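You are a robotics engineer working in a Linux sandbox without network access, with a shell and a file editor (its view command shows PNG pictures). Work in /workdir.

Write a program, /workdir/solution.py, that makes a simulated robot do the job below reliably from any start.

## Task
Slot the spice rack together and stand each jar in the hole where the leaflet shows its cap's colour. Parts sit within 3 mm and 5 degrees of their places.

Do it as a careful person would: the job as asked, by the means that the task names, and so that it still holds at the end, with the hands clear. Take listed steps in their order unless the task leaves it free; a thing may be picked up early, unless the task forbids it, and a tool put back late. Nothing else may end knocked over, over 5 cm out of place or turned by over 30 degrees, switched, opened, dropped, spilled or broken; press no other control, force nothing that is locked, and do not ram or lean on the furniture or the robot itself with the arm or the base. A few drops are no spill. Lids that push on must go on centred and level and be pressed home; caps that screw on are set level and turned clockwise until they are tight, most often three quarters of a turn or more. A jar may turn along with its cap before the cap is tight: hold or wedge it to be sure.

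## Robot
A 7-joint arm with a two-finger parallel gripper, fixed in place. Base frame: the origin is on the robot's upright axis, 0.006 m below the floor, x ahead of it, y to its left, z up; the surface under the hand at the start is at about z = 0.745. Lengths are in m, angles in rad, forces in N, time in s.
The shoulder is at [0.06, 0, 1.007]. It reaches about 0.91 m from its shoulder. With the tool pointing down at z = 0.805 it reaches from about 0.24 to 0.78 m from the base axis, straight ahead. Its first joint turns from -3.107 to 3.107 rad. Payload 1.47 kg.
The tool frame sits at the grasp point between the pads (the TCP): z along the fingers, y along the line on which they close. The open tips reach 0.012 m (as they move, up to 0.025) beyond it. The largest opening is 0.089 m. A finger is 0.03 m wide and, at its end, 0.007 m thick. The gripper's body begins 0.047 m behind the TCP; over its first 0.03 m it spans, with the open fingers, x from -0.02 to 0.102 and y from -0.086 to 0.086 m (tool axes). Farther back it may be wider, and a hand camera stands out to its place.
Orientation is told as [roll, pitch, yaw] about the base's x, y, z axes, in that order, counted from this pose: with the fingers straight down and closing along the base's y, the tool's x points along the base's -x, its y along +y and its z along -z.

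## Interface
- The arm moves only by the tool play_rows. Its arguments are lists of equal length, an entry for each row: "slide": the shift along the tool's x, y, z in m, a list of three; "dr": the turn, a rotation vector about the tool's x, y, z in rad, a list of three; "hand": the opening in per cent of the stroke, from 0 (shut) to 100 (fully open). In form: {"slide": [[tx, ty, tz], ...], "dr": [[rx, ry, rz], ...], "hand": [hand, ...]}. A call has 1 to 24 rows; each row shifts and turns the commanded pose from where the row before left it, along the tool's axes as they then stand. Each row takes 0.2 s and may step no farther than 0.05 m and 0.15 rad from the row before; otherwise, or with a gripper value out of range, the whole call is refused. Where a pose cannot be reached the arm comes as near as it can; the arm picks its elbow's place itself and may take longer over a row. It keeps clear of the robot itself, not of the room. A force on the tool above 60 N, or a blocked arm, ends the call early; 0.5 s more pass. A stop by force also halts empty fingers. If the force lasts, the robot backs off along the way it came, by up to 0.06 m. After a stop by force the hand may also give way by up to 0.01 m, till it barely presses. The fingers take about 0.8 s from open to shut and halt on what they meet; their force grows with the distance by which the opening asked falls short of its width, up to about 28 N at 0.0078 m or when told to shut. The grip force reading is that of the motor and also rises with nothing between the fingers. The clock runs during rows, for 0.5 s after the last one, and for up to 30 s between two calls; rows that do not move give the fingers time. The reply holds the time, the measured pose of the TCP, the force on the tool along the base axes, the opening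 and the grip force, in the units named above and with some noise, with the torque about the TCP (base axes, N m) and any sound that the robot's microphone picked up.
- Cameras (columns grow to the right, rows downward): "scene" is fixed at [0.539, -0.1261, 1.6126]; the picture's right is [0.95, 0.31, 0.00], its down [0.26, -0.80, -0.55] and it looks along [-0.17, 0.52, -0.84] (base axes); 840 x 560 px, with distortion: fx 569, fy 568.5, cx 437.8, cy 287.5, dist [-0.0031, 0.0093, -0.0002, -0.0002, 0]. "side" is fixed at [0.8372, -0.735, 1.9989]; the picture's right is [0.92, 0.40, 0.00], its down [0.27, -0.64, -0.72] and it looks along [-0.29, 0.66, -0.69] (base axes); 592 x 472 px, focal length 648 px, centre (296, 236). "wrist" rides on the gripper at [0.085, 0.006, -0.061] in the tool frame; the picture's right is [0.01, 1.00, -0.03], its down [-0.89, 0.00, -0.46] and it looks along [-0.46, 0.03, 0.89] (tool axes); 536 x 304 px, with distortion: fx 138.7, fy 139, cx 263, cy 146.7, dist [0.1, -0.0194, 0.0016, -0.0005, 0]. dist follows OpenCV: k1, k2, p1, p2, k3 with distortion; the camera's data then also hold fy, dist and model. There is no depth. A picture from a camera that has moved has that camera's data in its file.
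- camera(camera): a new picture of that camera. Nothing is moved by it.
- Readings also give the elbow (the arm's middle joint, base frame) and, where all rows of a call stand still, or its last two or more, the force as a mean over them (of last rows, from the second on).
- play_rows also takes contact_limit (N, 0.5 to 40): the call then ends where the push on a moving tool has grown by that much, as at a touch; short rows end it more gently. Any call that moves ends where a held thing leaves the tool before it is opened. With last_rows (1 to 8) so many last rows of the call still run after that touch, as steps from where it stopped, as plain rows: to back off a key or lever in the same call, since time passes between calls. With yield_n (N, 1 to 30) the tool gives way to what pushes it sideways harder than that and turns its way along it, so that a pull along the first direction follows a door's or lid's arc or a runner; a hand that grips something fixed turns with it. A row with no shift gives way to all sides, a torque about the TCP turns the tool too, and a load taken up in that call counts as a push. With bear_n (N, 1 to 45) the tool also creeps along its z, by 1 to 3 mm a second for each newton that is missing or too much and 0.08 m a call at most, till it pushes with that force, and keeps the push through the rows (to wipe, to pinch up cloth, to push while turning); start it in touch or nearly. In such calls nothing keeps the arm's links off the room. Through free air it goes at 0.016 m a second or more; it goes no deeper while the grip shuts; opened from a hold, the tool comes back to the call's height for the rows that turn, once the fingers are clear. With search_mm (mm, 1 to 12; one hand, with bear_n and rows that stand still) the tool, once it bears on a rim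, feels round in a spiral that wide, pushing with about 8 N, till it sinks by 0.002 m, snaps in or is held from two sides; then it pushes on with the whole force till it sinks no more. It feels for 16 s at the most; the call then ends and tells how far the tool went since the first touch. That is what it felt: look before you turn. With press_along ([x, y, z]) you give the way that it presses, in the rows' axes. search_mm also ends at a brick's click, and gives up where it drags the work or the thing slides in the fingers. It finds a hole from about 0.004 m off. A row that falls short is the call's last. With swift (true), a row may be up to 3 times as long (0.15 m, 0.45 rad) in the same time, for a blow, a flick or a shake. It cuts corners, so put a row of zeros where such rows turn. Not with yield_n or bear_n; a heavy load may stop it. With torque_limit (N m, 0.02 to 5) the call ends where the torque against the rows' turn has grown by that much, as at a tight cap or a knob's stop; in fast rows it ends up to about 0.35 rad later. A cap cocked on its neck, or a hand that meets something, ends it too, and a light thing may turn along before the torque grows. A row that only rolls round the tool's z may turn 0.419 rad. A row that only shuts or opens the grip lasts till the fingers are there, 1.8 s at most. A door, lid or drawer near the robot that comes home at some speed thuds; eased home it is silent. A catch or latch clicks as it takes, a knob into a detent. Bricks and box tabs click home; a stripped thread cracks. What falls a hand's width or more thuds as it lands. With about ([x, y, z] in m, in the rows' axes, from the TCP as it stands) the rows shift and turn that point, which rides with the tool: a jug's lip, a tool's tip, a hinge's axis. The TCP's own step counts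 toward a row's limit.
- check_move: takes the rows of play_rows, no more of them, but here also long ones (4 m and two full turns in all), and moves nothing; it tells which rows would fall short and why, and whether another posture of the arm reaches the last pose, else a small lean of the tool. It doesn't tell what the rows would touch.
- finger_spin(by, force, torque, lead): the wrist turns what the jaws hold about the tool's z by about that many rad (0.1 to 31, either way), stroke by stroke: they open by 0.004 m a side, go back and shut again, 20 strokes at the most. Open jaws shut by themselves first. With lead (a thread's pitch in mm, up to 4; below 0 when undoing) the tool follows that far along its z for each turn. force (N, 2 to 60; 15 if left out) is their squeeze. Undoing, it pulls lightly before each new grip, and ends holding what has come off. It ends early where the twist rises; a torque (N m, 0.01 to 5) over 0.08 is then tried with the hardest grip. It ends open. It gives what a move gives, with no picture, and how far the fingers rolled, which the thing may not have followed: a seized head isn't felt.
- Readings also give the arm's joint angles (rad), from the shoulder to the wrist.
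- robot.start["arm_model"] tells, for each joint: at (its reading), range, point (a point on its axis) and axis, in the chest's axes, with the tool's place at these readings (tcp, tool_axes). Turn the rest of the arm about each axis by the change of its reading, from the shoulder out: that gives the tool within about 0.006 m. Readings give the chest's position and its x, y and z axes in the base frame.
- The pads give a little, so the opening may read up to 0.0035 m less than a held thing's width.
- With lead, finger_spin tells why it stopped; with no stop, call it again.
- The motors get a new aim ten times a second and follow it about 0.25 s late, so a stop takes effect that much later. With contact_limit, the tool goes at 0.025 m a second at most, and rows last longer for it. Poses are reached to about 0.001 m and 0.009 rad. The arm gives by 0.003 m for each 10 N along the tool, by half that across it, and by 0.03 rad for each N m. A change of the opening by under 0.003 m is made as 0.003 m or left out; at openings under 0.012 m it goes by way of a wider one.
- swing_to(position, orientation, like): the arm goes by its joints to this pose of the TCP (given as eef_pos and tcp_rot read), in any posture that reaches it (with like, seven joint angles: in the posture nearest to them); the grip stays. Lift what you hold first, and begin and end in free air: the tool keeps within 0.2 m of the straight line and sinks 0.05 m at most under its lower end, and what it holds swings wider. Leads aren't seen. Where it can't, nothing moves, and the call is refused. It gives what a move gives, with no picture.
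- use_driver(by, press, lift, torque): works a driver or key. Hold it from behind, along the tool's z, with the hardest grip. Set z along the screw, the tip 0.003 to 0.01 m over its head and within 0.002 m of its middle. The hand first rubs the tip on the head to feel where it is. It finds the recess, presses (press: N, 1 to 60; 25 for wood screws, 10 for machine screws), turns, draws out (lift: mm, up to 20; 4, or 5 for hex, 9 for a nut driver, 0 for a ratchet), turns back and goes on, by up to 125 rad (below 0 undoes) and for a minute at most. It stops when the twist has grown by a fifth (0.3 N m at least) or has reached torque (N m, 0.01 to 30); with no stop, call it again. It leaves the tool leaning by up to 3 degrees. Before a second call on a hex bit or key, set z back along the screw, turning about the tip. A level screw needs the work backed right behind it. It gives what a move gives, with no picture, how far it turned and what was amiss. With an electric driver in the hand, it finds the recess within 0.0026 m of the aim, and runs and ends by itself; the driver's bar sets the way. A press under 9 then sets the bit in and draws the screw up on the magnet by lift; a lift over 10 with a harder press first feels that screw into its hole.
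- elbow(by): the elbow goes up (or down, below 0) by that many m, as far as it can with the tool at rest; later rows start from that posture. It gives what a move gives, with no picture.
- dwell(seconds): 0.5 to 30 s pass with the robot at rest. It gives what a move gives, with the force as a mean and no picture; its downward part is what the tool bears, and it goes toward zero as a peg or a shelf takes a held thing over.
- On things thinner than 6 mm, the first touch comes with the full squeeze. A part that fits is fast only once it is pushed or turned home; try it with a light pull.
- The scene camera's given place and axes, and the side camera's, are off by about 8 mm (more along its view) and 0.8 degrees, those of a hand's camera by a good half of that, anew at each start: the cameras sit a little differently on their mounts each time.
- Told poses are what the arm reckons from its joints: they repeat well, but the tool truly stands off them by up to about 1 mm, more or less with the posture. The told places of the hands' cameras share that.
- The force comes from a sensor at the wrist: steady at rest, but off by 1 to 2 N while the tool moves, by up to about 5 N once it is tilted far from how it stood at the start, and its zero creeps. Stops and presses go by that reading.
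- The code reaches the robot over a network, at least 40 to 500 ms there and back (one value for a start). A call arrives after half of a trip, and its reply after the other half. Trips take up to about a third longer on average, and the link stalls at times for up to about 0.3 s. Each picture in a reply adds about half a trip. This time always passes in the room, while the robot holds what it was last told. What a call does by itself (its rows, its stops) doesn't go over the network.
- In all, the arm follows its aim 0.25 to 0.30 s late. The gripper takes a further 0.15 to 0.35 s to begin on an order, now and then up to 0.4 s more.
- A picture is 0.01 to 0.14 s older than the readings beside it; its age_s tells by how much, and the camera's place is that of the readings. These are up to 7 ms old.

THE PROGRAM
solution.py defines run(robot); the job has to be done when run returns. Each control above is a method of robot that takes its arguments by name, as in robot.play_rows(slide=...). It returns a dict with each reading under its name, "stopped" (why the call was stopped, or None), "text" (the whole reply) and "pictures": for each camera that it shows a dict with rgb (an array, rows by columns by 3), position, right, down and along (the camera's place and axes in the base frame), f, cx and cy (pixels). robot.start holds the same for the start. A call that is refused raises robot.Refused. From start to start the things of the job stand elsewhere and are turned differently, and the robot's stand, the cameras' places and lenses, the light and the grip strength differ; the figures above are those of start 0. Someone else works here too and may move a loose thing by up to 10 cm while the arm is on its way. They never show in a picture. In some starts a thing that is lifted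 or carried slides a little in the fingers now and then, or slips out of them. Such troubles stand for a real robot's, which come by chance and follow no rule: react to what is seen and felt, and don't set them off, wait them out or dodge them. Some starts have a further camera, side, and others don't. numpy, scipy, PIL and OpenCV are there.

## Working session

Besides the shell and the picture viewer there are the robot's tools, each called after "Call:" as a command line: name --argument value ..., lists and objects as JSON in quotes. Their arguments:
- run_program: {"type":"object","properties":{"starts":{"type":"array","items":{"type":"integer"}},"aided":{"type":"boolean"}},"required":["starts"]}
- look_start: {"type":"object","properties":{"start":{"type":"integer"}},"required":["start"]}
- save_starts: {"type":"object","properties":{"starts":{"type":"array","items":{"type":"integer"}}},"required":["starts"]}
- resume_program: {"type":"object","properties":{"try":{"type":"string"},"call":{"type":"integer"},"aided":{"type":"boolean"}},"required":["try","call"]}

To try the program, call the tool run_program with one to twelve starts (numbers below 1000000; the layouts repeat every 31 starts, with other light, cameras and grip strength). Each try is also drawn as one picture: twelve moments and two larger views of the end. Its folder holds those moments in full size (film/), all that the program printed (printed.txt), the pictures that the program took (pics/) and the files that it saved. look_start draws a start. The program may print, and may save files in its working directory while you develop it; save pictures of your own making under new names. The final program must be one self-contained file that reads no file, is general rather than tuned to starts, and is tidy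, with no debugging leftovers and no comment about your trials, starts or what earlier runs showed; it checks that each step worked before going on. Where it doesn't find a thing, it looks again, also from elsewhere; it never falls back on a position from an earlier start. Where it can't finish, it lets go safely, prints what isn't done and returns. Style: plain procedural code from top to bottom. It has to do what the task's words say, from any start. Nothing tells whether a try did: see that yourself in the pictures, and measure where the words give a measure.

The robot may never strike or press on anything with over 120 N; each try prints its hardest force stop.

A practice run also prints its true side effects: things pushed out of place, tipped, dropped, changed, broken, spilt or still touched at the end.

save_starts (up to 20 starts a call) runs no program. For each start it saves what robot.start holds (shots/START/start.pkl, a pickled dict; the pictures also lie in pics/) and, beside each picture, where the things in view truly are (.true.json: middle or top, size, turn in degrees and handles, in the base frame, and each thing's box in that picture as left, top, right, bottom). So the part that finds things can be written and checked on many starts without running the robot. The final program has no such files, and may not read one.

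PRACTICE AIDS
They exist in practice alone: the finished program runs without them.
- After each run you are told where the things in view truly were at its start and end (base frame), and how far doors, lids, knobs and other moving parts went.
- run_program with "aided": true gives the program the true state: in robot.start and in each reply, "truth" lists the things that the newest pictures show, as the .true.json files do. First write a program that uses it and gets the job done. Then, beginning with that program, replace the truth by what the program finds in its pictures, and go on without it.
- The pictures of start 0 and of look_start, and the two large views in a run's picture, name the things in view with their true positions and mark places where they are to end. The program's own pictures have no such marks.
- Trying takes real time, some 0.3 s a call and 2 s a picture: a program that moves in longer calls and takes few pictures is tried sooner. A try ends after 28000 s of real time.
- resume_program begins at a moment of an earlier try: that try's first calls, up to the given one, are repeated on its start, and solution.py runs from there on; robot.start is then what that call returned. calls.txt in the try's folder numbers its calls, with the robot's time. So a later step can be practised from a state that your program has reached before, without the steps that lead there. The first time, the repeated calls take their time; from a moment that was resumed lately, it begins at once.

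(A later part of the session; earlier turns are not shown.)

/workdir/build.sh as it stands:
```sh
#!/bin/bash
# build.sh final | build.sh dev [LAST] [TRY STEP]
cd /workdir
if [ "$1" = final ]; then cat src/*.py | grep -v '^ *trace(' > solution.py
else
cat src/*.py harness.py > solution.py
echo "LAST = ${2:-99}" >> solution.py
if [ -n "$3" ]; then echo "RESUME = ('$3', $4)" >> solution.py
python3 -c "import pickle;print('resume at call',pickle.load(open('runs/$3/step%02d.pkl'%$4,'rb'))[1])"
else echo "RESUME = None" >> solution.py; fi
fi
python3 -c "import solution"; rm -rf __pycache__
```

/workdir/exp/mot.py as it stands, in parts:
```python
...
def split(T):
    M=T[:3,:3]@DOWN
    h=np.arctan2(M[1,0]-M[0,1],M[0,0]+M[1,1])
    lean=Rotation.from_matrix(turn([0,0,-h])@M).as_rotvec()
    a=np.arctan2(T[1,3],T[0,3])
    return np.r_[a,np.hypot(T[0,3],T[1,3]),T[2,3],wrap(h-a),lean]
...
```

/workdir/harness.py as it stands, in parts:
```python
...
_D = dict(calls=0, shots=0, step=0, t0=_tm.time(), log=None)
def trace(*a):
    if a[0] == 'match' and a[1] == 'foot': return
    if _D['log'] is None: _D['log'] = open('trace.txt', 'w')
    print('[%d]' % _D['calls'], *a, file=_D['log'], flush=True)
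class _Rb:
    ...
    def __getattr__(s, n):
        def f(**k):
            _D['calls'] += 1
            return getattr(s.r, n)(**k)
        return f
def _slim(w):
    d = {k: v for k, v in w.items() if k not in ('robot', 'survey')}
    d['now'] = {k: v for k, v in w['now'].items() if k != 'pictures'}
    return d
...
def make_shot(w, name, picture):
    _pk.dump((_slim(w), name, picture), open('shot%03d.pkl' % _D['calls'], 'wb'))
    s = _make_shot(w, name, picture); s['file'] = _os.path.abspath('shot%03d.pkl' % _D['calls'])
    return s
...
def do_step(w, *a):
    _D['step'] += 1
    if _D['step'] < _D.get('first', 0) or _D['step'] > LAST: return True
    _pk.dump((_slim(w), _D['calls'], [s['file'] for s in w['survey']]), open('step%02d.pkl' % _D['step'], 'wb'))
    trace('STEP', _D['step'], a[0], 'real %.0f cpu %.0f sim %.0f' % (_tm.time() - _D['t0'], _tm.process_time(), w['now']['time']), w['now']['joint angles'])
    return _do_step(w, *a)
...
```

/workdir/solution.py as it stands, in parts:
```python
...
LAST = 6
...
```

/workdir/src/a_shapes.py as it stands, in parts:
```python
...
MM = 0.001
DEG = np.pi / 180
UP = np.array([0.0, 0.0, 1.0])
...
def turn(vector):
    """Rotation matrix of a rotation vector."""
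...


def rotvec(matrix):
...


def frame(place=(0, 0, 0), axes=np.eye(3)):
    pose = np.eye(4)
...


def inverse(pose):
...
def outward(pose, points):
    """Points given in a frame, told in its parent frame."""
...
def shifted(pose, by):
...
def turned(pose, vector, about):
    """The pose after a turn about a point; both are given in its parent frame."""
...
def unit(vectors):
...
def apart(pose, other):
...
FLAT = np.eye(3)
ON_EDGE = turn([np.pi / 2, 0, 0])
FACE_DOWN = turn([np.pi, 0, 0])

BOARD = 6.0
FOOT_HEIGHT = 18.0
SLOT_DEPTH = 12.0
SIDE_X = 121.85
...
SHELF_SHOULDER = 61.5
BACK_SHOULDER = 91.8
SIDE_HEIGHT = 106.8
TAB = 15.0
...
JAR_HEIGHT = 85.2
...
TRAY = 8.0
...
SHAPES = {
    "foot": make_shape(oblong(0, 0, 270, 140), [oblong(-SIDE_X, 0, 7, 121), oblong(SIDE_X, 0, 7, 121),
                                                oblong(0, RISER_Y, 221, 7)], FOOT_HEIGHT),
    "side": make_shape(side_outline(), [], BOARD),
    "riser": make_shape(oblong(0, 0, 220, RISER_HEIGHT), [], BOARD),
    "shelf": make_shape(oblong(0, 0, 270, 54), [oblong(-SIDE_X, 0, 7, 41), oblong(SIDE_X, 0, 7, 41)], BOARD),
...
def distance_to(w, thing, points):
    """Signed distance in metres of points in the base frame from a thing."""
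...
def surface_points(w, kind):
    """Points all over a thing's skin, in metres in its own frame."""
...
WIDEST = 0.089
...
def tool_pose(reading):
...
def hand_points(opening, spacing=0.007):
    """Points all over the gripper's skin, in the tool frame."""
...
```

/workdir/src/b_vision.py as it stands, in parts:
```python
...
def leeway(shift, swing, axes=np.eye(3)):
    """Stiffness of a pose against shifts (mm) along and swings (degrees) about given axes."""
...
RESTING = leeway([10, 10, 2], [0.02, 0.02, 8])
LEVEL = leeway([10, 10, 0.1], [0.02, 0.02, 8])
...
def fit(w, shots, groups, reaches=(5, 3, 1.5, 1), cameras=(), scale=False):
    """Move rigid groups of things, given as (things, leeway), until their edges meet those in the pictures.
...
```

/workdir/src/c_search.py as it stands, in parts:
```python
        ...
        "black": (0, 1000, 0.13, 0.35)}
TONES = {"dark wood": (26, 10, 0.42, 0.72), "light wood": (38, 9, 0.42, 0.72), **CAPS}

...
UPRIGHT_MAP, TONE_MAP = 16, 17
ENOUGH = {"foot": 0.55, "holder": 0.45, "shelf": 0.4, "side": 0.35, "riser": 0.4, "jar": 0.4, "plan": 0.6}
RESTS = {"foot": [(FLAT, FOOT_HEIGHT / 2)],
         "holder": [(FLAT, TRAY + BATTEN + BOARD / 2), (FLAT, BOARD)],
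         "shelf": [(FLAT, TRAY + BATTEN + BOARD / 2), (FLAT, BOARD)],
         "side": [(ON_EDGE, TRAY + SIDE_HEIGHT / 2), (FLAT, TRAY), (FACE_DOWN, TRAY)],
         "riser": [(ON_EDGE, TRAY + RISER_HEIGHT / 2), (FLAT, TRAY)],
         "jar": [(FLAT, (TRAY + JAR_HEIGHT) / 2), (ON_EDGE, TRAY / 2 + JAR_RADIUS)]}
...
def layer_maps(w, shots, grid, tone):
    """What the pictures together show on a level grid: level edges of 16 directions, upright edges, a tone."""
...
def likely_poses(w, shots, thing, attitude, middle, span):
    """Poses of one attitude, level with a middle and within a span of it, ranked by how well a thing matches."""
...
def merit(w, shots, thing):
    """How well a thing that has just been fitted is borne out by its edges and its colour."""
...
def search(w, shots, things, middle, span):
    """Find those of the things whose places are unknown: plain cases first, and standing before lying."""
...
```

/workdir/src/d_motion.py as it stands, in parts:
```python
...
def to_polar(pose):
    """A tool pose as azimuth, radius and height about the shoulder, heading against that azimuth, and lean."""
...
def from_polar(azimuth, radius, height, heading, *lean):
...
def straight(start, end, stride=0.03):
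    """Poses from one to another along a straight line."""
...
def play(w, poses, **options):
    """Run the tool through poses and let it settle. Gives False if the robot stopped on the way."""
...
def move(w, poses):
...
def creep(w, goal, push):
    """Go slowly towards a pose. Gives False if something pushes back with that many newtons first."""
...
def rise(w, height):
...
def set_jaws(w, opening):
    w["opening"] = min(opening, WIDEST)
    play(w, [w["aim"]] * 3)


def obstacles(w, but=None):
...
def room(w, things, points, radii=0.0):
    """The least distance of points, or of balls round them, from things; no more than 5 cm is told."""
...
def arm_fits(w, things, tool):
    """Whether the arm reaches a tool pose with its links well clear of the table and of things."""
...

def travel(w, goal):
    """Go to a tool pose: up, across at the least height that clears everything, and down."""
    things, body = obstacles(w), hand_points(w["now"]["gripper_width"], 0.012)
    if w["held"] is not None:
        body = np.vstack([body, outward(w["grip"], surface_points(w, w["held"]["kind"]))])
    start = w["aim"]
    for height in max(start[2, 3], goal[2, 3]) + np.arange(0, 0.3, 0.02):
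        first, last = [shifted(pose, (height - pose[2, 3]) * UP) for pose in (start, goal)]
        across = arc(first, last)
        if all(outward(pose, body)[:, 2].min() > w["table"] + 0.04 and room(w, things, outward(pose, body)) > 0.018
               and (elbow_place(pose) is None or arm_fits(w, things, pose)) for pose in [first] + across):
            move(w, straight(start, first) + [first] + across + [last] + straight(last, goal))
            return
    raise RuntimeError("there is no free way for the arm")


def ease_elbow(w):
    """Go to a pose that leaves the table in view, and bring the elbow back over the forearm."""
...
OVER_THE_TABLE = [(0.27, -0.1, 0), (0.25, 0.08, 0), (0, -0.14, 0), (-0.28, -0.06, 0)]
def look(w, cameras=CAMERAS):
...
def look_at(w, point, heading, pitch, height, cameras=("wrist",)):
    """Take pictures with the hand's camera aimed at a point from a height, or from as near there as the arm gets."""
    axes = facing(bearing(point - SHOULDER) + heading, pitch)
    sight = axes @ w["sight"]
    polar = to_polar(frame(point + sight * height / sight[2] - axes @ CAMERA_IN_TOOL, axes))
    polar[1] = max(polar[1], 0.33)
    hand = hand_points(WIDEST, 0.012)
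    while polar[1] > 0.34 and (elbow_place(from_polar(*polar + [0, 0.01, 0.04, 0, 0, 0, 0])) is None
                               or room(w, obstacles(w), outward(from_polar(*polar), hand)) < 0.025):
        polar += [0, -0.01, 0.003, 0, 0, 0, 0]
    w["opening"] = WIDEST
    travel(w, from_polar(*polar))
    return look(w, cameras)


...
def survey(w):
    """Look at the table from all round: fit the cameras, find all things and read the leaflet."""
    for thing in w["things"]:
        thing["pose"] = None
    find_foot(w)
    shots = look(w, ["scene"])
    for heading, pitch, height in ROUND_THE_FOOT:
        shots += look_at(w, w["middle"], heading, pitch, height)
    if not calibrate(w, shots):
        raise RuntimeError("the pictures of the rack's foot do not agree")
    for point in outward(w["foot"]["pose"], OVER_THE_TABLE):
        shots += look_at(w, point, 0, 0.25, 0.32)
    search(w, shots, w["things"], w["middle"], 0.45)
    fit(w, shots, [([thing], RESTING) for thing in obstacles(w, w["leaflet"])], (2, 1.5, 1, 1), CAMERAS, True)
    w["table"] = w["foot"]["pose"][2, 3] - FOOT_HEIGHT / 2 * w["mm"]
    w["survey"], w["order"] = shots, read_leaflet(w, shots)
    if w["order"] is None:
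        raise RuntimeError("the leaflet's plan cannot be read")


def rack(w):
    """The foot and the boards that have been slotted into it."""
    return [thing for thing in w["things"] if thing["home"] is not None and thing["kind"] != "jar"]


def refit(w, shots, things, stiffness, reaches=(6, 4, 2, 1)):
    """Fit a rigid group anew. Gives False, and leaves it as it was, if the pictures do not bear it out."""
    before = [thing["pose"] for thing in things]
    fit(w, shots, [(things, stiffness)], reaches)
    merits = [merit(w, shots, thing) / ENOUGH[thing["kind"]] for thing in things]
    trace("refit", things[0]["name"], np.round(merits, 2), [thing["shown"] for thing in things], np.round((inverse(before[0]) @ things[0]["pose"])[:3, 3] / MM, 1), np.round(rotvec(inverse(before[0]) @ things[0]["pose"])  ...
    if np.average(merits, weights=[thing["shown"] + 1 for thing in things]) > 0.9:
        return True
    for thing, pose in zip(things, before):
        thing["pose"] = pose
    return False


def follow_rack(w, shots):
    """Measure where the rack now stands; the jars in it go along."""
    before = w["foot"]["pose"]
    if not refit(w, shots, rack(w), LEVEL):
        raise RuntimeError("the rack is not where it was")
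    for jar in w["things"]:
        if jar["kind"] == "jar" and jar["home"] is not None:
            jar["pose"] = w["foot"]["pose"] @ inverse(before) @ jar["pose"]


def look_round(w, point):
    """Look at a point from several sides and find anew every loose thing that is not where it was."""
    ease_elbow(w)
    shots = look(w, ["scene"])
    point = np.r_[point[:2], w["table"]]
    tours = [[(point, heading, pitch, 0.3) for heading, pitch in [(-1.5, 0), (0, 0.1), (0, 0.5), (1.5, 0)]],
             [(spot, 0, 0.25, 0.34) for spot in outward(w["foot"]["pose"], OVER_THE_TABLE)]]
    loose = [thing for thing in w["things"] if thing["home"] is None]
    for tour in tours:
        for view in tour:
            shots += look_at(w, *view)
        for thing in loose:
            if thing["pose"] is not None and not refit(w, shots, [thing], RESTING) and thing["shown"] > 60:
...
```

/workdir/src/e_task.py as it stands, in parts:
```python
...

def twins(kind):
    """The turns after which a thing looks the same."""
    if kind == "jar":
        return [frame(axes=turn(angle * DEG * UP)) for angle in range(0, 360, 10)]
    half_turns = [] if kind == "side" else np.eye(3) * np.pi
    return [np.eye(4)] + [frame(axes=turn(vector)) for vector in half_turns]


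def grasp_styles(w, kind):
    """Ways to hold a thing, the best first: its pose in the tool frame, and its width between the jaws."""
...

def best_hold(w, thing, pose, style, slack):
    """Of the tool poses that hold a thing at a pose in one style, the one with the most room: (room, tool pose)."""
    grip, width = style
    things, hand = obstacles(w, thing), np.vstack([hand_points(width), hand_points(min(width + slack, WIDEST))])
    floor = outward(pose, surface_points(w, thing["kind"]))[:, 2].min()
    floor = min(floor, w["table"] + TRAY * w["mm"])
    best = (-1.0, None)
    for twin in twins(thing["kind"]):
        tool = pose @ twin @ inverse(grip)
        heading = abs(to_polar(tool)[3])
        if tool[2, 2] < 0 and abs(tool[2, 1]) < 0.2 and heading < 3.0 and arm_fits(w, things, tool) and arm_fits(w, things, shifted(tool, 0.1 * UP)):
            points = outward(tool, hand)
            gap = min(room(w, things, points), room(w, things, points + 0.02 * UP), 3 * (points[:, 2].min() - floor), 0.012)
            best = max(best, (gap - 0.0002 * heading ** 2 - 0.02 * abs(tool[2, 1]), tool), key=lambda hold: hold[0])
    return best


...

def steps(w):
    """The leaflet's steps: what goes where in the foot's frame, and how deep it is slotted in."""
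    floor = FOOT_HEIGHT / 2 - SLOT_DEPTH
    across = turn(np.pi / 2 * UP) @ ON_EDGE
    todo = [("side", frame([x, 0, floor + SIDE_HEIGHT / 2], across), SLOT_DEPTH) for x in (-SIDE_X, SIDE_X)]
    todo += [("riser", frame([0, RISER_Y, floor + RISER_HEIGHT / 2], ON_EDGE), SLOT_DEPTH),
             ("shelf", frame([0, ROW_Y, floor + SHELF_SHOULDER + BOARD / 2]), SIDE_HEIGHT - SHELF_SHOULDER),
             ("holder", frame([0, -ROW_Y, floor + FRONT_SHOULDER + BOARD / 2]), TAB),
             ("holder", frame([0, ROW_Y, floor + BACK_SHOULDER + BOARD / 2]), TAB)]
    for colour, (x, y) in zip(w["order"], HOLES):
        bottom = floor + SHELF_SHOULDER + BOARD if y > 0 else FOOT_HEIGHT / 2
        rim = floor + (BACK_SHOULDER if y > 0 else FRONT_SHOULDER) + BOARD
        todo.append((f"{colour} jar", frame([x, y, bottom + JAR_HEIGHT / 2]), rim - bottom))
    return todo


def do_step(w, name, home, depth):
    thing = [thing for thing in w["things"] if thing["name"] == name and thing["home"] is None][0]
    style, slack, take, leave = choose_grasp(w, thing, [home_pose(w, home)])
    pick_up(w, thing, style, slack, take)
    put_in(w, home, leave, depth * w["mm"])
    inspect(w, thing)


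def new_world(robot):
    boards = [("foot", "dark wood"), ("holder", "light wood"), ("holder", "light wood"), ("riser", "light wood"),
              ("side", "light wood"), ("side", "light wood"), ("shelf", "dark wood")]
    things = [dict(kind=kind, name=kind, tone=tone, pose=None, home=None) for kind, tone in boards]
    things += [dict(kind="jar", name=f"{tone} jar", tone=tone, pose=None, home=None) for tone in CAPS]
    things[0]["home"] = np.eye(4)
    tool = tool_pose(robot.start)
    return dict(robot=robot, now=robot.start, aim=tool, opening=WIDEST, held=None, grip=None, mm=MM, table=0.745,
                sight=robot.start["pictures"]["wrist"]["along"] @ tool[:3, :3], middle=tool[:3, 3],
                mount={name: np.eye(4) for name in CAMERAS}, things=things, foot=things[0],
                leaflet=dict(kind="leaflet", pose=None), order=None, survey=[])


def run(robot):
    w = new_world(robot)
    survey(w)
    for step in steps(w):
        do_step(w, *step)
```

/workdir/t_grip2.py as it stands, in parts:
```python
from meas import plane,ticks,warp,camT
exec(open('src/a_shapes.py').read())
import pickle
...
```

View /workdir/runs/008_start1/film.png

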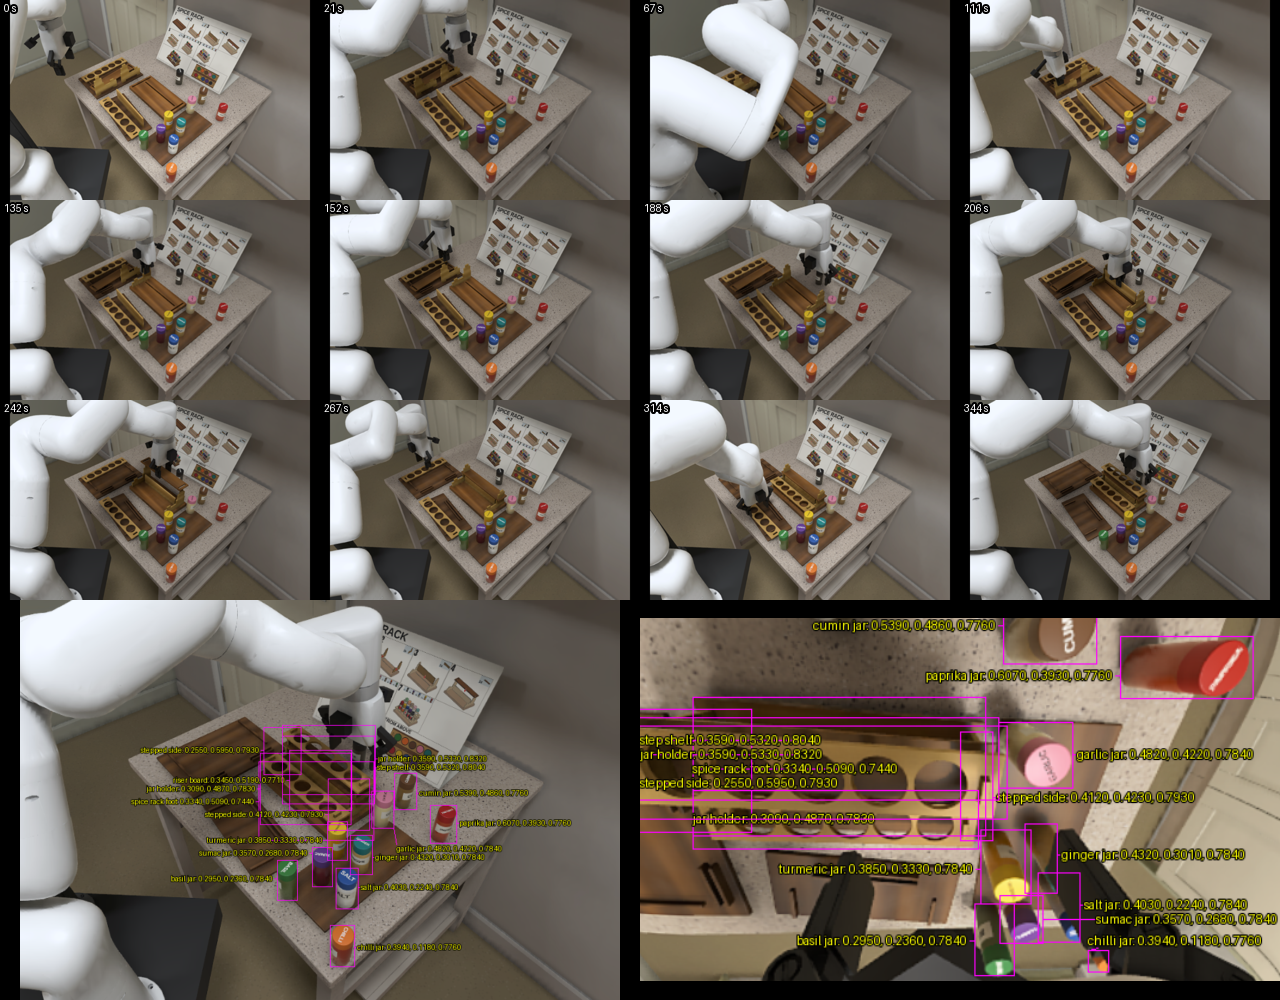

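```bash
cd /workdir && python3 - <<'E'
s=open('src/d_motion.py').read()
s=s.replace('''        if all(outward(pose, body)[:, 2].min() > w["table"] + 0.04 and room(w, things, outward(pose, body)) > 0.018
''','''        if all(outward(pose, body)[:, 2].min() > over_jars(w) and room(w, things, outward(pose, body)) > 0.018
''')
s=s.replace('''def travel(w, goal):''','''def over_jars(w):
    """A height that clears a jar wherever it may have been put."""
    return w["table"] + (TRAY + JAR_HEIGHT) * w["mm"] + 0.015


def travel(w, goal):''')
s=s.replace('np.arange(0, 0.3, 0.02)','np.arange(0, 0.3, 0.01)')
s=s.replace('play(w, [w["aim"]] * 3)','play(w, [w["aim"]])')
s=s.replace('''    w["opening"] = WIDEST
    travel(w, from_polar(*polar))''','''    if w["held"] is None:
        w["opening"] = WIDEST
    travel(w, from_polar(*polar))''')
a=s.index('def rack(w)')
s=s[:a]+'''def rack(w):
    """The foot and the boards that have been slotted into it."""
    return [thing for thing in w["things"] if thing["home"] is not None and thing["kind"] != "jar"]


def loose(w):
    return [thing for thing in w["things"] if thing["home"] is None and thing is not w["held"]]


def refit(w, shots, things, stiffness, guesses=(), reaches=(6, 4, 2, 1)):
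    """Fit a rigid group anew, from where it is and from further guesses of its first thing's pose.

    Gives False, and leaves the group as it was, if the pictures do not bear it out.
    """
    before = [thing["pose"] for thing in things]
    best, best_poses = 0.8, before
    for guess in [before[0], *guesses]:
        for thing, pose in zip(things, before):
            thing["pose"] = guess @ inverse(before[0]) @ pose
        fit(w, shots, [(things, stiffness)], reaches)
        found = np.average([merit(w, shots, thing) / ENOUGH[thing["kind"]] for thing in things],
                           weights=[thing["shown"] + 1 for thing in things])
        trace("refit", things[0]["name"], round(found, 2), [thing["shown"] for thing in things], np.round((inverse(before[0]) @ things[0]["pose"])[:3, 3] / MM, 1), np.round(rotvec(inverse(before[0]) @ things[0]["pose"]) / DEG, 1)) if guess is before[0] or found > best + 0.1 else 0
        if found > best + 0.1:
            best, best_poses = found, [thing["pose"] for thing in things]
    for thing, pose in zip(things, best_poses):
        thing["pose"] = frame(pose[:3, 3], turn(rotvec(pose)))
    return best_poses is not before


def is_gone(w, shots, thing):
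    """Whether pictures that show a thing's place plainly do not show the thing there."""
    pose = thing["pose"]
    fit(w, shots, [([thing], leeway([0.3] * 3, [0.1] * 3))], (2, 1.5))
    found, thing["pose"] = merit(w, shots, thing), pose
    trace("gone?", thing["name"], round(found, 2), thing["shown"]) if found < 0.3 and thing["shown"] > 40 else 0
    return thing["shown"] > 50 and found < 0.4 * ENOUGH[thing["kind"]]


def follow_rack(w, shots):
    """Measure where the rack now stands; the jars in it go along. Gives False if it is not seen."""
    foot, before = w["foot"], w["foot"]["pose"]
    if not refit(w, shots, rack(w), LEVEL) or foot["support"] < 0.65:
        guesses = likely_poses(w, shots, foot, FLAT, before[:3, 3], 0.13)[:6]
        if not refit(w, shots, rack(w), LEVEL, [pose @ twin for pose in guesses for twin in (np.eye(4), HALF_TURN)]):
            return False
    for jar in w["things"]:
        if jar["kind"] == "jar" and jar["home"] is not None:
            jar["pose"] = foot["pose"] @ inverse(before) @ jar["pose"]
    return True


def look_round(w, point):
    """Look at a point from several sides and find anew every loose thing that is not where it was."""
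    ease_elbow(w)
    shots = look(w, ["scene"])
    point = np.r_[point[:2], w["table"]]
    tours = [[(point, heading, pitch, 0.3) for heading, pitch in [(-1.5, 0), (0, 0.1), (0, 0.5), (1.5, 0)]],
             [(spot, 0, 0.25, 0.34) for spot in outward(w["foot"]["pose"], OVER_THE_TABLE)]]
    for tour in tours:
        for view in tour:
            shots += look_at(w, *view)
        follow_rack(w, shots)
        for thing in loose(w):
            if thing["pose"] is not None and not refit(w, shots, [thing], RESTING) and thing["shown"] > 60:
                thing["pose"] = None
        search(w, shots, [thing for thing in loose(w) if thing["pose"] is None], w["middle"], 0.5)
        if all(thing["pose"] is not None for thing in loose(w)):
            return
'''
open('src/d_motion.py','w').write(s)
s=open('src/a_shapes.py').read()
s=s.replace('''FACE_DOWN = turn([np.pi, 0, 0])
''','''FACE_DOWN = turn([np.pi, 0, 0])
HALF_TURN = frame(axes=turn(np.pi * UP))
''').replace('SLOT_DEPTH = 12.0','SLOT_DEPTH = 11.7')
open('src/a_shapes.py','w').write(s)

s=open('src/e_task.py').read()
a=s.index('def best_hold');b=s.index('def steps(w)');c=s.index('def do_step');d=s.index('def new_world');e=s.index('def run(')
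s=s[:a]+'''def height_range(w, kind, pose):
    heights = outward(pose, surface_points(w, kind))[:, 2]
    return heights.min(), heights.max()


def best_hold(w, thing, pose, style, slack):
    """Of the tool poses that hold a thing at a pose in one style, the one with the most room: (room, tool pose)."""
    grip, width = style
    things, hand = obstacles(w, thing), np.vstack([hand_points(width), hand_points(min(width + slack, WIDEST))])
    floor = min(height_range(w, thing["kind"], pose)[0], w["table"] + TRAY * w["mm"])
    best = (-1.0, None)
    for twin in twins(thing["kind"]):
        tool = pose @ twin @ inverse(grip)
        heading, askew = abs(to_polar(tool)[3]), abs(tool[2, 1])
        if tool[2, 2] > 0 or askew > 0.4 or heading > 3.0:
            continue
        if arm_fits(w, things, tool) and arm_fits(w, things, shifted(tool, 0.12 * UP)):
            points = outward(tool, hand)
            gap = min(room(w, things, points), room(w, things, points + 0.02 * UP), 3 * (points[:, 2].min() - floor))
            best = max(best, (min(gap, 0.012) - 0.0002 * heading ** 2 - 0.01 * askew, tool), key=lambda hold: hold[0])
    return best


def choose_grasp(w, thing, goals, least_room):
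    """How to take a thing and bring it to one of several poses; None if there is no way with that much room."""
    best, best_worth = None, -1.0
    for rank, style in enumerate(grasp_styles(w, thing["kind"])):
        for slack in (0.02, 0.008):
            gap, take = best_hold(w, thing, thing["pose"], style, slack)
            if gap > AMPLE:
                break
        for goal in goals if gap > 0 else []:
            gap_there, leave = best_hold(w, thing, goal, style, RELEASE)
            worth = min(gap, gap_there, AMPLE) - 0.0004 * rank
            if gap_there > least_room and worth > best_worth:
                best, best_worth = dict(grip=style[0], width=style[1], slack=slack, take=take, leave=leave), worth
                trace("grasp", thing["name"], rank, round(gap / MM, 1), round(gap_there / MM, 1), slack, np.round(to_polar(take), 2), np.round(to_polar(leave), 2))
            if min(gap, gap_there) > AMPLE:
                return best
            if gap_there > AMPLE:
                break
    return best


def free_spots(w):
    """Bare places on the table, the roomiest first."""
    line = np.arange(-0.4, 0.4, 0.005)
    grid = np.r_[w["middle"][:2], w["table"]] + np.stack(np.meshgrid(line, line, 0.0), -1)[:, :, 0]
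    bare = ndimage.minimum_filter(layer_maps(w, w["survey"], grid, TONES["table"])[TONE_MAP], 11) > 1.1
    spots = grid[::6, ::6][bare[::6, ::6]]
    spots = [spot for spot in spots if cv2.pointPolygonTest(w["outline"], spot[:2].tolist(), False) > 0]
    return sorted(spots, key=lambda spot: -min(distance_to(w, thing, spot) for thing in obstacles(w)))


def resting_poses(w, thing, attitude):
    """Poses of one attitude in which a thing could be left on the bare table."""
    skin, things = surface_points(w, thing["kind"]), obstacles(w, thing)
    height = -height_range(w, thing["kind"], frame(axes=attitude))[0]
    yaws = [0] if thing["kind"] == "jar" and attitude is FLAT else np.arange(0, 2 * np.pi, np.pi / 4)
    poses = [frame(spot + height * UP, turn(yaw * UP) @ attitude) for spot in free_spots(w)[:30] for yaw in yaws]
    return [pose for pose in poses if room(w, things, outward(pose, skin)) > 0.02][:30]


# ---------------------------------------------------------------- taking and placing

PECKS = [0.36 * MM * np.sqrt(k) * np.array([np.cos(2.4 * k), np.sin(2.4 * k), 0]) for k in range(18)]


def nearest_twin(kind, pose, like):
    """The pose, turned without changing its looks so as to lie as nearly like another as it can."""
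    if kind == "jar":
        axes = pose[:3, :3].T @ like[:3, :3]
        return pose @ frame(axes=turn(np.arctan2(axes[1, 0] - axes[0, 1], axes[0, 0] + axes[1, 1]) * UP))
    return max((pose @ twin for twin in twins(kind)), key=lambda twin: np.sum(twin[:3, :3] * like[:3, :3]))


def pick_up(w, thing, plan):
    """Grip a thing and lift it clear, making sure from above and from between the fingers that it is still there."""
    kind, name, width = thing["kind"], thing["name"], plan["width"]
    tips = outward(plan["take"], hand_points(width))[:, 2].min()
    w["opening"] = min(width + plan["slack"], WIDEST)
    hover = max(height_range(w, kind, thing["pose"])[1] + 0.025, over_jars(w)) - tips
    travel(w, shifted(plan["take"], hover * UP))
    shots = look(w)
    if not refit(w, shots, [thing], LEVEL):
        raise RuntimeError(f"the {name} is not where it was")
    for other in loose(w):
        if other["pose"] is not None and apart(other["pose"], thing["pose"]) < 0.25 and is_gone(w, shots, other):
            raise RuntimeError(f"the {other['name']} is not where it was")
    tool = nearest_twin(kind, thing["pose"], plan["take"] @ plan["grip"]) @ inverse(plan["grip"])
    above = shifted(tool, (hover - 0.01) * UP)
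    play(w, straight(w["aim"], above, 0.005) + straight(above, tool, 0.005), contact_limit=3)
    if apart(w["aim"], tool) > 0.002:
        raise RuntimeError(f"the fingers met something on their way to the {name}")
    expected = thing["pose"]
    if is_gone(w, look(w), thing):
        raise RuntimeError(f"the {name} is not between the fingers")
    set_jaws(w, 0)
    trace("gripped", w["now"]["gripper_width"], round(width, 4), w["now"]["ft_force"], w["now"]["moment"])
    if abs(w["now"]["gripper_width"] + 0.001 - width) > 0.0035:
        set_jaws(w, max(width, w["now"]["gripper_width"]) + plan["slack"])
        raise RuntimeError(f"the fingers did not close on the {name}")
    w["held"], w["grip"] = thing, inverse(tool_pose(w["now"])) @ tool @ plan["grip"]
    w["grip"][1, 3] = plan["grip"][1, 3]
    rise(w, 0.04)


def measure_grip(w, shots):
    """See how the load lies in the fingers, where it may have slid or swung. Gives False if it is not seen."""
    tool, load = tool_pose(w["now"]), w["held"]
    guesses = [tool @ frame([x, 0, z], turn([0, swing * DEG, 0])) @ w["grip"]
               for swing in (0, -6, 6, -14, 14) for x in (0, -0.01, 0.01) for z in (0, 0.008)]
    seen = refit(w, shots, [load], leeway([4, 0.3, 4], [0.3, 4, 0.2], tool[:3, :3]), guesses[1:])
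    w["grip"] = inverse(tool) @ load["pose"]
    return seen


def let_go(w):
    """Open the jaws a little and draw the hand up and away."""
    load, w["held"] = w["held"], None
    set_jaws(w, w["now"]["gripper_width"] + RELEASE)
    tips = outward(w["aim"], hand_points(w["opening"]))[:, 2].min()
    rise(w, max(height_range(w, load["kind"], load["pose"])[1] + 0.03 - tips, 0.07))


def set_down(w, goal):
    """Leave the load on the table."""
    travel(w, shifted(goal, 0.03 * UP) @ inverse(w["grip"]))
    measure_grip(w, look(w))
    goal = nearest_twin(w["held"]["kind"], goal, w["held"]["pose"])
    move(w, straight(w["aim"], shifted(goal, 0.02 * UP) @ inverse(w["grip"])))
    creep(w, shifted(goal, -0.01 * UP) @ inverse(w["grip"]), 2)
    let_go(w)


def home_pose(w, home):
    return w["foot"]["pose"] @ frame(home[:3, 3] * w["mm"], home[:3, :3])


def with_ends_shifted(pose, ends, shifts):
    """A pose after two of its points have been shifted, the first as far as their fixed distance allows."""
    before, after = unit(ends[1] - ends[0]), unit(ends[1] + shifts[1] - ends[0] - shifts[0])
    return shifted(turned(pose, np.cross(before, after), ends[1]), shifts[1])


def feel_in(w, goal, ends, offsets, heights, weights):
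    """Lower the load's two ends from one pair of heights over their goal to another, with a light touch.

    Where it is stopped, it lifts and tries a little aside, each end by its weight.
    Gives the ends' sideways offsets with which it went in, or None.
    """
    for peck in PECKS:
        tried = offsets + np.outer(weights, peck)
        above, below = [with_ends_shifted(goal, ends, tried + np.outer(pair, UP)) @ inverse(w["grip"])
                        for pair in heights]
        move(w, straight(w["aim"], above, 0.01))
        went_in = creep(w, below, 1.5)
        trace("peck", went_in, np.round((outward(w["held"]["pose"] @ inverse(goal), ends) - ends) @ w["foot"]["pose"][:3, :3] / MM, 1).tolist(), w["now"]["ft_force"], w["now"]["moment"])
        if went_in:
            return tried
    return None


def side_offset(w, point):
    """How far the rack's side nearest to a point stands or leans off its place there."""
    side = min((part for part in rack(w) if part["kind"] == "side"),
               key=lambda part: np.linalg.norm(part["pose"][:3, 3] - point))
    way = w["foot"]["pose"][:3, 0]
    return way * (way @ (outward(side["pose"] @ inverse(home_pose(w, side["home"])), point) - point))


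def slot_in(w, goal, depths):
    """Slot the held board home, one end after the other at each depth where it can catch."""
    kind = w["held"]["kind"]
    on_sides = kind in ("shelf", "holder")
    way = goal[:3, 0] * np.copysign(1, goal[:3, 0] @ w["aim"][:3, 0])
    ends = goal[:3, 3] + np.outer([1, -1], way) * (SIDE_X if on_sides else SHAPES[kind]["half"][0]) * w["mm"]
    ends[:, 2] = height_range(w, kind, goal)[0]
    leans = np.array([side_offset(w, end + depths[0] * UP) if on_sides else np.zeros(3) for end in ends])
    offsets = leans[[0, 0]]
    for depth in depths:
        offsets = feel_in(w, goal, ends, offsets, depth + np.array([[3, 12], [-5, 4]]) * MM, [1, 1])
        if offsets is None:
            return False
        if depth == depths[0]:
            offsets[1] += leans[1] - leans[0]
        offsets = feel_in(w, goal, ends, offsets, depth + np.array([[-5, 3], [-8, -5]]) * MM, [0, 1])
        if offsets is None:
            return False
        offsets -= np.outer(offsets @ way, way) * on_sides
    return press_home(w, with_ends_shifted(goal, ends, offsets))


def stand_in(w, goal, depths):
    """Stand the held jar in its hole."""
    ends = goal[:3, 3] + np.outer([1, -1], goal[:3, 0])
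    offsets = feel_in(w, goal, ends, np.zeros((2, 3)), depths[0] + np.array([[4, 4], [-8, -8]]) * MM, [2, 2])
    return offsets is not None and press_home(w, shifted(goal, offsets[0]))


def press_home(w, goal):
    """Lower the load until it bears; gives whether that is at its goal."""
    for push in (3, 6):
        creep(w, shifted(goal, -0.005 * UP) @ inverse(w["grip"]), push)
        trace("down", np.round((w["held"]["pose"] - goal)[:3, 3] / MM, 1), w["now"]["ft_force"], w["now"]["moment"])
        if w["held"]["pose"][2, 3] < goal[2, 3] + 0.003:
            return True
    return False


def put_in(w, home, depths, like):
    """Bring the load over its place in the rack, see exactly how both lie, lower it in and let go."""
    load = w["held"]
    for gap in (0.03, 0.05, 0.04):
        goal = nearest_twin(load["kind"], home_pose(w, home), like)
        travel(w, shifted(goal, (depths[0] + gap) * UP) @ inverse(w["grip"]))
        shots = look(w)
        if measure_grip(w, shots) and follow_rack(w, shots) and apart(goal, home_pose(w, home)) < 0.01:
            goal = nearest_twin(load["kind"], home_pose(w, home), load["pose"])
            if (stand_in if load["kind"] == "jar" else slot_in)(w, goal, depths):
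                let_go(w)
                return
    raise RuntimeError(f"the {load['name']} does not go in")


def sits_well(w, shots, thing, home):
    """Whether the pictures show a thing at its place in the rack."""
    if not refit(w, shots, [thing], leeway([1, 1, 2], [1, 1, 1]), reaches=(4, 2, 1.5, 1)):
        return False
    goal = nearest_twin(thing["kind"], home_pose(w, home), thing["pose"])
    trace("sits", thing["name"], np.round((thing["pose"] - goal)[:3, 3] @ w["foot"]["pose"][:3, :3] / MM, 1), np.round(rotvec(thing["pose"] @ inverse(goal)) @ w["foot"]["pose"][:3, :3] / DEG, 1))
    return apart(thing["pose"], goal) < 0.003 and np.linalg.norm(rotvec(thing["pose"] @ inverse(goal))) < 4 * DEG


def look_at_rack(w):
    shots = [look_at(w, outward(w["foot"]["pose"], [x, 0, 0.04]), 0, 0.1, 0.21)[0] for x in (-0.1, 0.1)]
    return shots + look(w, ["scene"])


def check_placed(w, thing, home):
    """Make sure that a thing that has just been let go sits at its place, and count it to the rack."""
    shots = look(w) if thing["kind"] == "jar" else look_at_rack(w)
    if not (follow_rack(w, shots) and sits_well(w, shots, thing, home)):
        for heading in (-1.4, 1.4):
            shots += look_at(w, thing["pose"][:3, 3], heading, 0, 0.2)
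        if not (follow_rack(w, shots) and sits_well(w, shots, thing, home)):
            raise RuntimeError(f"the {thing['name']} does not sit well")
    thing["home"] = home
    for part in rack(w)[1:] if thing["kind"] != "jar" else []:
        guess, part["pose"] = part["pose"], home_pose(w, part["home"])
        if part["kind"] == "side":
            refit(w, shots, [part], leeway([2, 0.2, 0.1], [0.05, 2, 0.2], w["foot"]["pose"][:3, :3]), [guess])


def free_hands(w):
    """Leave whatever is held standing on a bare place, and bring the hand up clear of things."""
    load = w["held"]
    if load is not None:
        style = (w["grip"], w["now"]["gripper_width"])
        holds = [best_hold(w, load, pose, style, RELEASE) for pose in resting_poses(w, load, RESTS[load["kind"]][0][0])]
        gap, tool = max(holds, key=lambda hold: hold[0], default=(-1.0, None))
        set_down(w, tool @ w["grip"] if gap > 0 else load["taken from"])
    rise(w, max(w["table"] + 0.2 - w["aim"][2, 3], 0.005))


# ---------------------------------------------------------------- the job

'''+s[b:c].replace('SLOT_DEPTH) for x','[SLOT_DEPTH]) for x').replace('ON_EDGE), SLOT_DEPTH)','ON_EDGE), [SLOT_DEPTH])').replace(', SIDE_HEIGHT - SHELF_SHOULDER)',''',
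              [SIDE_HEIGHT - SHELF_SHOULDER, BACK_SHOULDER - SHELF_SHOULDER])''').replace(', TAB)',', [TAB])').replace('rim - bottom))','[rim - bottom]))').replace('and how deep it is slotted in','and how far above that it can catch')+'''def do_step(w, name, home, depths):
    """Bring one thing to its place in the rack, looking round and trying again after any setback."""
    for _ in range(10):
        thing = min((thing for thing in loose(w) if thing["name"] == name),
                    key=lambda thing: 9 if thing["pose"] is None else apart(thing["pose"], home_pose(w, home)))
        try:
            if thing["pose"] is None:
                raise RuntimeError(f"the {name} is not to be seen")
            direct = choose_grasp(w, thing, [home_pose(w, home)], -0.001)
            plan = direct or choose_grasp(w, thing, resting_poses(w, thing, RESTS[thing["kind"]][0][0]), 0.003)
            if plan is None:
                raise RuntimeError(f"there is no way to take hold of the {name}")
            thing["taken from"] = plan["take"] @ plan["grip"]
            pick_up(w, thing, plan)
            if direct is None:
                set_down(w, plan["leave"] @ plan["grip"])
                continue
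            put_in(w, home, np.array(depths) * w["mm"], plan["leave"] @ plan["grip"])
            check_placed(w, thing, home)
            return True
        except RuntimeError as setback:
            print(f"Looking again: {setback}.")
            trace("SETBACK", setback)
            free_hands(w)
            look_round(w, w["middle"] if thing["pose"] is None else thing["pose"][:3, 3])
    return False


'''+s[d:e]+'''def run(robot):
    w = new_world(robot)
    survey(w)
    for step in steps(w):
        if abs(w["now"]["joint angles"][2]) > 0.9:
            ease_elbow(w)
        if not do_step(w, *step):
            break
'''
s=s.replace('''def twins(kind):''','''AMPLE = 0.005
RELEASE = 0.005


def twins(kind):''',1)
s=s.replace("    expected = thing[\"pose\"]\n","")
open('src/e_task.py','w').write(s)
s=open('src/c_search.py').read()
s=s.replace('''TONES = {"dark''','''TONES = {"table": (0, 1000, 0.0, 0.95), "dark''')
open('src/c_search.py','w').write(s)
s=open('src/d_motion.py').read()
s=s.replace('''        raise RuntimeError("the leaflet's plan cannot be read")
''','''        raise RuntimeError("the leaflet's plan cannot be read")
    w["outline"] = cv2.convexHull(np.array([thing["pose"][:2, 3] for thing in obstacles(w)], np.float32))
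''')
open('src/d_motion.py','w').write(s)
s=open('harness.py').read()
s=s.replace("""    if _D['step'] < _D.get('first', 0) or _D['step'] > LAST: return True
""","""    if _D['step'] < _D.get('first', 0) or _D['step'] > LAST + 1: return True
""").replace("""    trace('STEP'""","""    if _D['step'] > LAST: return True
    trace('STEP'""")
s=s.replace("""            return getattr(s.r, n)(**k)
""","""            r = getattr(s.r, n)(**k)
            if r.get('truth'): _D['truth'] = r['truth']
            for line in r['text'].split('\\n'):
                if 'sound' in line or 'heard' in line: trace('SOUND', line[:150])
            if r.get('stopped') and 'as much as was asked' not in r['stopped']: trace('STOPPED', r['stopped'][:200])
            return r
""").replace("_pk.dump((_slim(w), name, picture)","_pk.dump((dict(_slim(w), truth=_D.get('truth')), name, picture)")
open('harness.py','w').write(s)
E
./build.sh dev
```

```text
(no output)
```

Call:
run_program --starts '[2,3,6,13]' --aided true

```text
start 2: the program crashed; ended at 812 s after 386 calls; force stops 0; side effects: none; picture: runs/009_start2/film.png
truly, at the start (base frame, m): spice rack foot middle [0.533, 0.229, 0.74], turned -91.0 degrees; stepped side middle [0.374, 0.419, 0.793], turned 90.0 degrees; jar holder middle [0.437, -0.034, 0.75], turned -2.0 degrees; stepped side middle [0.525, 0.418, 0.793], turned 90.0 degrees; jar holder middle [0.454, 0.484, 0.75], turned 1.0 degrees; riser board middle [0.452, 0.014, 0.77], turned 176.0 degrees; step shelf middle [0.45, 0.566, 0.75], turned -179.0 degrees; basil jar middle [0.343, 0.197, 0.782], turned 106.0 degrees; chilli jar middle [0.301, 0.325, 0.782], turned -152.0 degrees; cumin jar middle [0.771, -0.063, 0.774], turned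 82.0 degrees; sumac jar middle [0.472, -0.115, 0.774], turned 44.0 degrees; ginger jar middle [0.381, 0.303, 0.782], turned 25.0 degrees; paprika jar middle [0.651, -0.024, 0.774], turned 29.0 degrees; garlic jar middle [0.328, 0.274, 0.782], turned -99.0 degrees; salt jar middle [0.381, 0.115, 0.782], turned -125.0 degrees; turmeric jar middle [0.402, 0.202, 0.782], turned 21.0 degrees
truly, at the end (base frame, m): spice rack foot middle [0.536, 0.228, 0.74], turned -91.0 degrees; stepped side middle [0.533, 0.105, 0.791], turned -91.0 degrees; jar holder middle [0.572, 0.227, 0.833], turned 89.0 degrees; stepped side middle [0.538, 0.351, 0.791], turned -91.0 degrees; jar holder middle [0.5, 0.229, 0.781], turned 89.0 degrees; riser board middle [0.552, 0.228, 0.768], turned -91.0 degrees; step shelf middle [0.572, 0.227, 0.803], turned -91.0 degrees; basil jar middle [0.575, 0.319, 0.848], turned 145.0 degrees; chilli jar middle [0.573, 0.274, 0.848], turned -159.0 degrees; cumin jar middle [0.572, 0.226, 0.848], turned 174.0 degrees; sumac jar middle [0.571, 0.183, 0.848], turned 149.0 degrees; ginger jar middle [0.571, 0.138, 0.848], turned 56.0 degrees; paprika jar middle [0.501, 0.321, 0.792], turned 170.0 degrees; garlic jar middle [0.501, 0.274, 0.792], turned -93.0 degrees; salt jar middle [0.499, 0.229, 0.792], turned -44.0 degrees; turmeric jar middle [0.402, 0.201, 0.782], turned 21.0 degrees
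Looking again: the arm did not get where it was sent (out of reach).
Traceback (most recent call last):
  File "solution.py", line 1496, in run
    _run(rb)
    ~~~~^^^^
  File "solution.py", line 1444, in run
    ease_elbow(w)
    ~~~~~~~~~~^^^
  File "solution.py", line 941, in ease_elbow
    reply = w["robot"].swing_to(position=w["now"]["eef_pos"], orientation=w["now"]["tcp_rot"],
  File "solution.py", line 1462, in f
    r = getattr(s.r, n)(**k)
Refused: it found no way there; nothing moved

start 3: the program ran to its end; ended at 467 s after 233 calls; force stops 0; side effects: none; picture: runs/009_start3/film.png
truly, at the start (base frame, m): spice rack foot middle [0.444, 0.514, 0.745], turned -52.0 degrees; stepped side middle [0.178, 0.548, 0.801], turned 133.0 degrees; jar holder middle [0.136, 0.712, 0.755], turned 40.0 degrees; stepped side middle [0.295, 0.657, 0.801], turned 133.0 degrees; jar holder middle [0.275, 0.383, 0.755], turned -49.0 degrees; riser board middle [0.329, 0.436, 0.777], turned 136.0 degrees; step shelf middle [0.193, 0.649, 0.755], turned -138.0 degrees; basil jar middle [0.359, 0.187, 0.781], turned 136.0 degrees; chilli jar middle [0.455, 0.147, 0.788], turned 57.0 degrees; cumin jar middle [0.645, 0.284, 0.788], turned 40.0 degrees; sumac jar middle [0.424, 0.251, 0.788], turned 167.0 degrees; ginger jar middle [0.508, 0.194, 0.788], turned 121.0 degrees; paprika jar middle [0.617, 0.517, 0.781], turned -173.0 degrees; garlic jar middle [0.553, 0.239, 0.788], turned -163.0 degrees; salt jar middle [0.61, 0.337, 0.788], turned -119.0 degrees; turmeric jar middle [0.508, 0.277, 0.788], turned -165.0 degrees
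truly, at the end (base frame, m): spice rack foot middle [0.445, 0.515, 0.745], turned -52.0 degrees; stepped side middle [0.365, 0.617, 0.799], turned -52.0 degrees; jar holder middle [0.136, 0.712, 0.755], turned 40.0 degrees; stepped side middle [0.674, 0.42, 0.792], turned 90.0 degrees; jar holder middle [0.275, 0.383, 0.755], turned -49.0 degrees; riser board middle [0.329, 0.436, 0.777], turned 136.0 degrees; step shelf middle [0.193, 0.648, 0.755], turned -138.0 degrees; basil jar middle [0.359, 0.187, 0.781], turned 136.0 degrees; chilli jar middle [0.455, 0.147, 0.788], turned 57.0 degrees; cumin jar middle [0.645, 0.284, 0.788], turned 40.0 degrees; sumac jar middle [0.424, 0.251, 0.788], turned 167.0 degrees; ginger jar middle [0.508, 0.194, 0.788], turned 121.0 degrees; paprika jar middle [0.617, 0.517, 0.781], turned -173.0 degrees; garlic jar middle [0.553, 0.239, 0.788], turned -163.0 degrees; salt jar middle [0.61, 0.337, 0.788], turned -119.0 degrees; turmeric jar middle [0.508, 0.277, 0.788], turned -165.0 degrees

start 6: the program ran to its end; ended at 724 s after 314 calls; force stops 0; side effects: none; picture: runs/009_start6/film.png
truly, at the start (base frame, m): spice rack foot middle [0.371, 0.527, 0.752], turned -49.0 degrees; stepped side middle [0.138, 0.53, 0.801], turned 134.0 degrees; jar holder middle [0.513, 0.301, 0.761], turned -133.0 degrees; stepped side middle [0.238, 0.628, 0.801], turned 134.0 degrees; jar holder middle [0.15, 0.62, 0.761], turned 44.0 degrees; riser board middle [0.463, 0.347, 0.779], turned -132.0 degrees; step shelf middle [0.095, 0.678, 0.761], turned 43.0 degrees; basil jar middle [0.328, 0.222, 0.761], turned -44.0 degrees; chilli jar middle [0.407, 0.159, 0.783], turned -98.0 degrees; cumin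 jar middle [0.579, 0.499, 0.783], turned 90.0 degrees; sumac jar middle [0.223, 0.388, 0.79], turned 71.0 degrees; ginger jar middle [0.282, 0.428, 0.79], turned -17.0 degrees; paprika jar middle [0.689, 0.41, 0.783], turned -88.0 degrees; garlic jar middle [0.173, 0.436, 0.79], turned -149.0 degrees; salt jar middle [0.246, 0.474, 0.79], turned -19.0 degrees; turmeric jar middle [0.362, 0.318, 0.79], turned -13.0 degrees
truly, at the end (base frame, m): spice rack foot middle [0.373, 0.527, 0.752], turned -49.0 degrees; stepped side middle [0.448, 0.442, 0.799], turned -49.0 degrees; jar holder middle [0.399, 0.549, 0.837], turned -49.0 degrees; stepped side middle [0.299, 0.614, 0.799], turned -49.0 degrees; jar holder middle [0.348, 0.506, 0.789], turned 131.0 degrees; riser board middle [0.384, 0.537, 0.777], turned -49.0 degrees; step shelf middle [0.399, 0.55, 0.809], turned 131.0 degrees; basil jar middle [0.328, 0.222, 0.761], turned -44.0 degrees; chilli jar middle [0.407, 0.159, 0.783], turned -98.0 degrees; cumin jar middle [0.579, 0.499, 0.783], turned 90.0 degrees; sumac jar middle [0.223, 0.388, 0.79], turned 71.0 degrees; ginger jar middle [0.282, 0.428, 0.79], turned -17.0 degrees; paprika jar middle [0.689, 0.41, 0.783], turned -88.0 degrees; garlic jar middle [0.173, 0.436, 0.79], turned -149.0 degrees; salt jar middle [0.246, 0.474, 0.79], turned -19.0 degrees; turmeric jar middle [0.362, 0.318, 0.79], turned -13.0 degrees
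Looking again: there is no way to take hold of the green jar.
Looking again: there is no way to take hold of the green jar.
Looking again: there is no way to take hold of the green jar.
Looking again: there is no way to take hold of the green jar.
Looking again: there is no way to take hold of the green jar.
Looking again: there is no way to take hold of the green jar.
Looking again: there is no way to take hold of the green jar.
Looking again: there is no way to take hold of the green jar.
Looking again: there is no way to take hold of the green jar.
Looking again: there is no way to take hold of the green jar.

start 13: the program ran to its end; ended at 760 s after 391 calls; force stops 0; side effects: none; picture: runs/009_start13/film.png
truly, at the start (base frame, m): spice rack foot middle [0.455, 0.429, 0.758], turned -47.0 degrees; stepped side middle [0.218, 0.463, 0.811], turned 137.0 degrees; jar holder middle [0.286, 0.273, 0.768], turned -43.0 degrees; stepped side middle [0.321, 0.572, 0.811], turned 137.0 degrees; jar holder middle [0.227, 0.56, 0.768], turned -131.0 degrees; riser board middle [0.338, 0.322, 0.788], turned 131.0 degrees; step shelf middle [0.168, 0.617, 0.768], turned 52.0 degrees; pepper jar middle [0.819, 0.387, 0.792], turned -126.0 degrees; chilli jar middle [0.392, 0.116, 0.792], turned 133.0 degrees; cumin jar middle [0.526, 0.232, 0.8], turned -8.0 degrees; turmeric jar middle [0.435, 0.162, 0.8], turned -157.0 degrees; ginger jar middle [0.502, 0.083, 0.8], turned 155.0 degrees; paprika jar middle [0.593, 0.197, 0.8], turned -82.0 degrees; garlic jar middle [0.53, 0.163, 0.8], turned -77.0 degrees; salt jar middle [0.642, 0.248, 0.8], turned 143.0 degrees; basil jar middle [0.594, 0.463, 0.792], turned -32.0 degrees
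truly, at the end (base frame, m): spice rack foot middle [0.457, 0.43, 0.758], turned -47.0 degrees; stepped side middle [0.541, 0.34, 0.809], turned -47.0 degrees; jar holder middle [0.431, 0.405, 0.798], turned -47.0 degrees; stepped side middle [0.374, 0.52, 0.809], turned -47.0 degrees; jar holder middle [0.483, 0.454, 0.851], turned -47.0 degrees; riser board middle [0.469, 0.441, 0.786], turned 133.0 degrees; step shelf middle [0.484, 0.455, 0.821], turned 133.0 degrees; pepper jar middle [0.422, 0.521, 0.866], turned -90.0 degrees; chilli jar middle [0.454, 0.487, 0.866], turned -124.0 degrees; cumin jar middle [0.484, 0.454, 0.866], turned 85.0 degrees; turmeric jar middle [0.513, 0.421, 0.866], turned -50.0 degrees; ginger jar middle [0.544, 0.388, 0.866], turned 102.0 degrees; paprika jar middle [0.369, 0.472, 0.81], turned 81.0 degrees; garlic jar middle [0.4, 0.438, 0.81], turned 33.0 degrees; salt jar middle [0.431, 0.404, 0.81], turned -167.0 degrees; basil jar middle [0.462, 0.372, 0.81], turned -38.0 degrees
```

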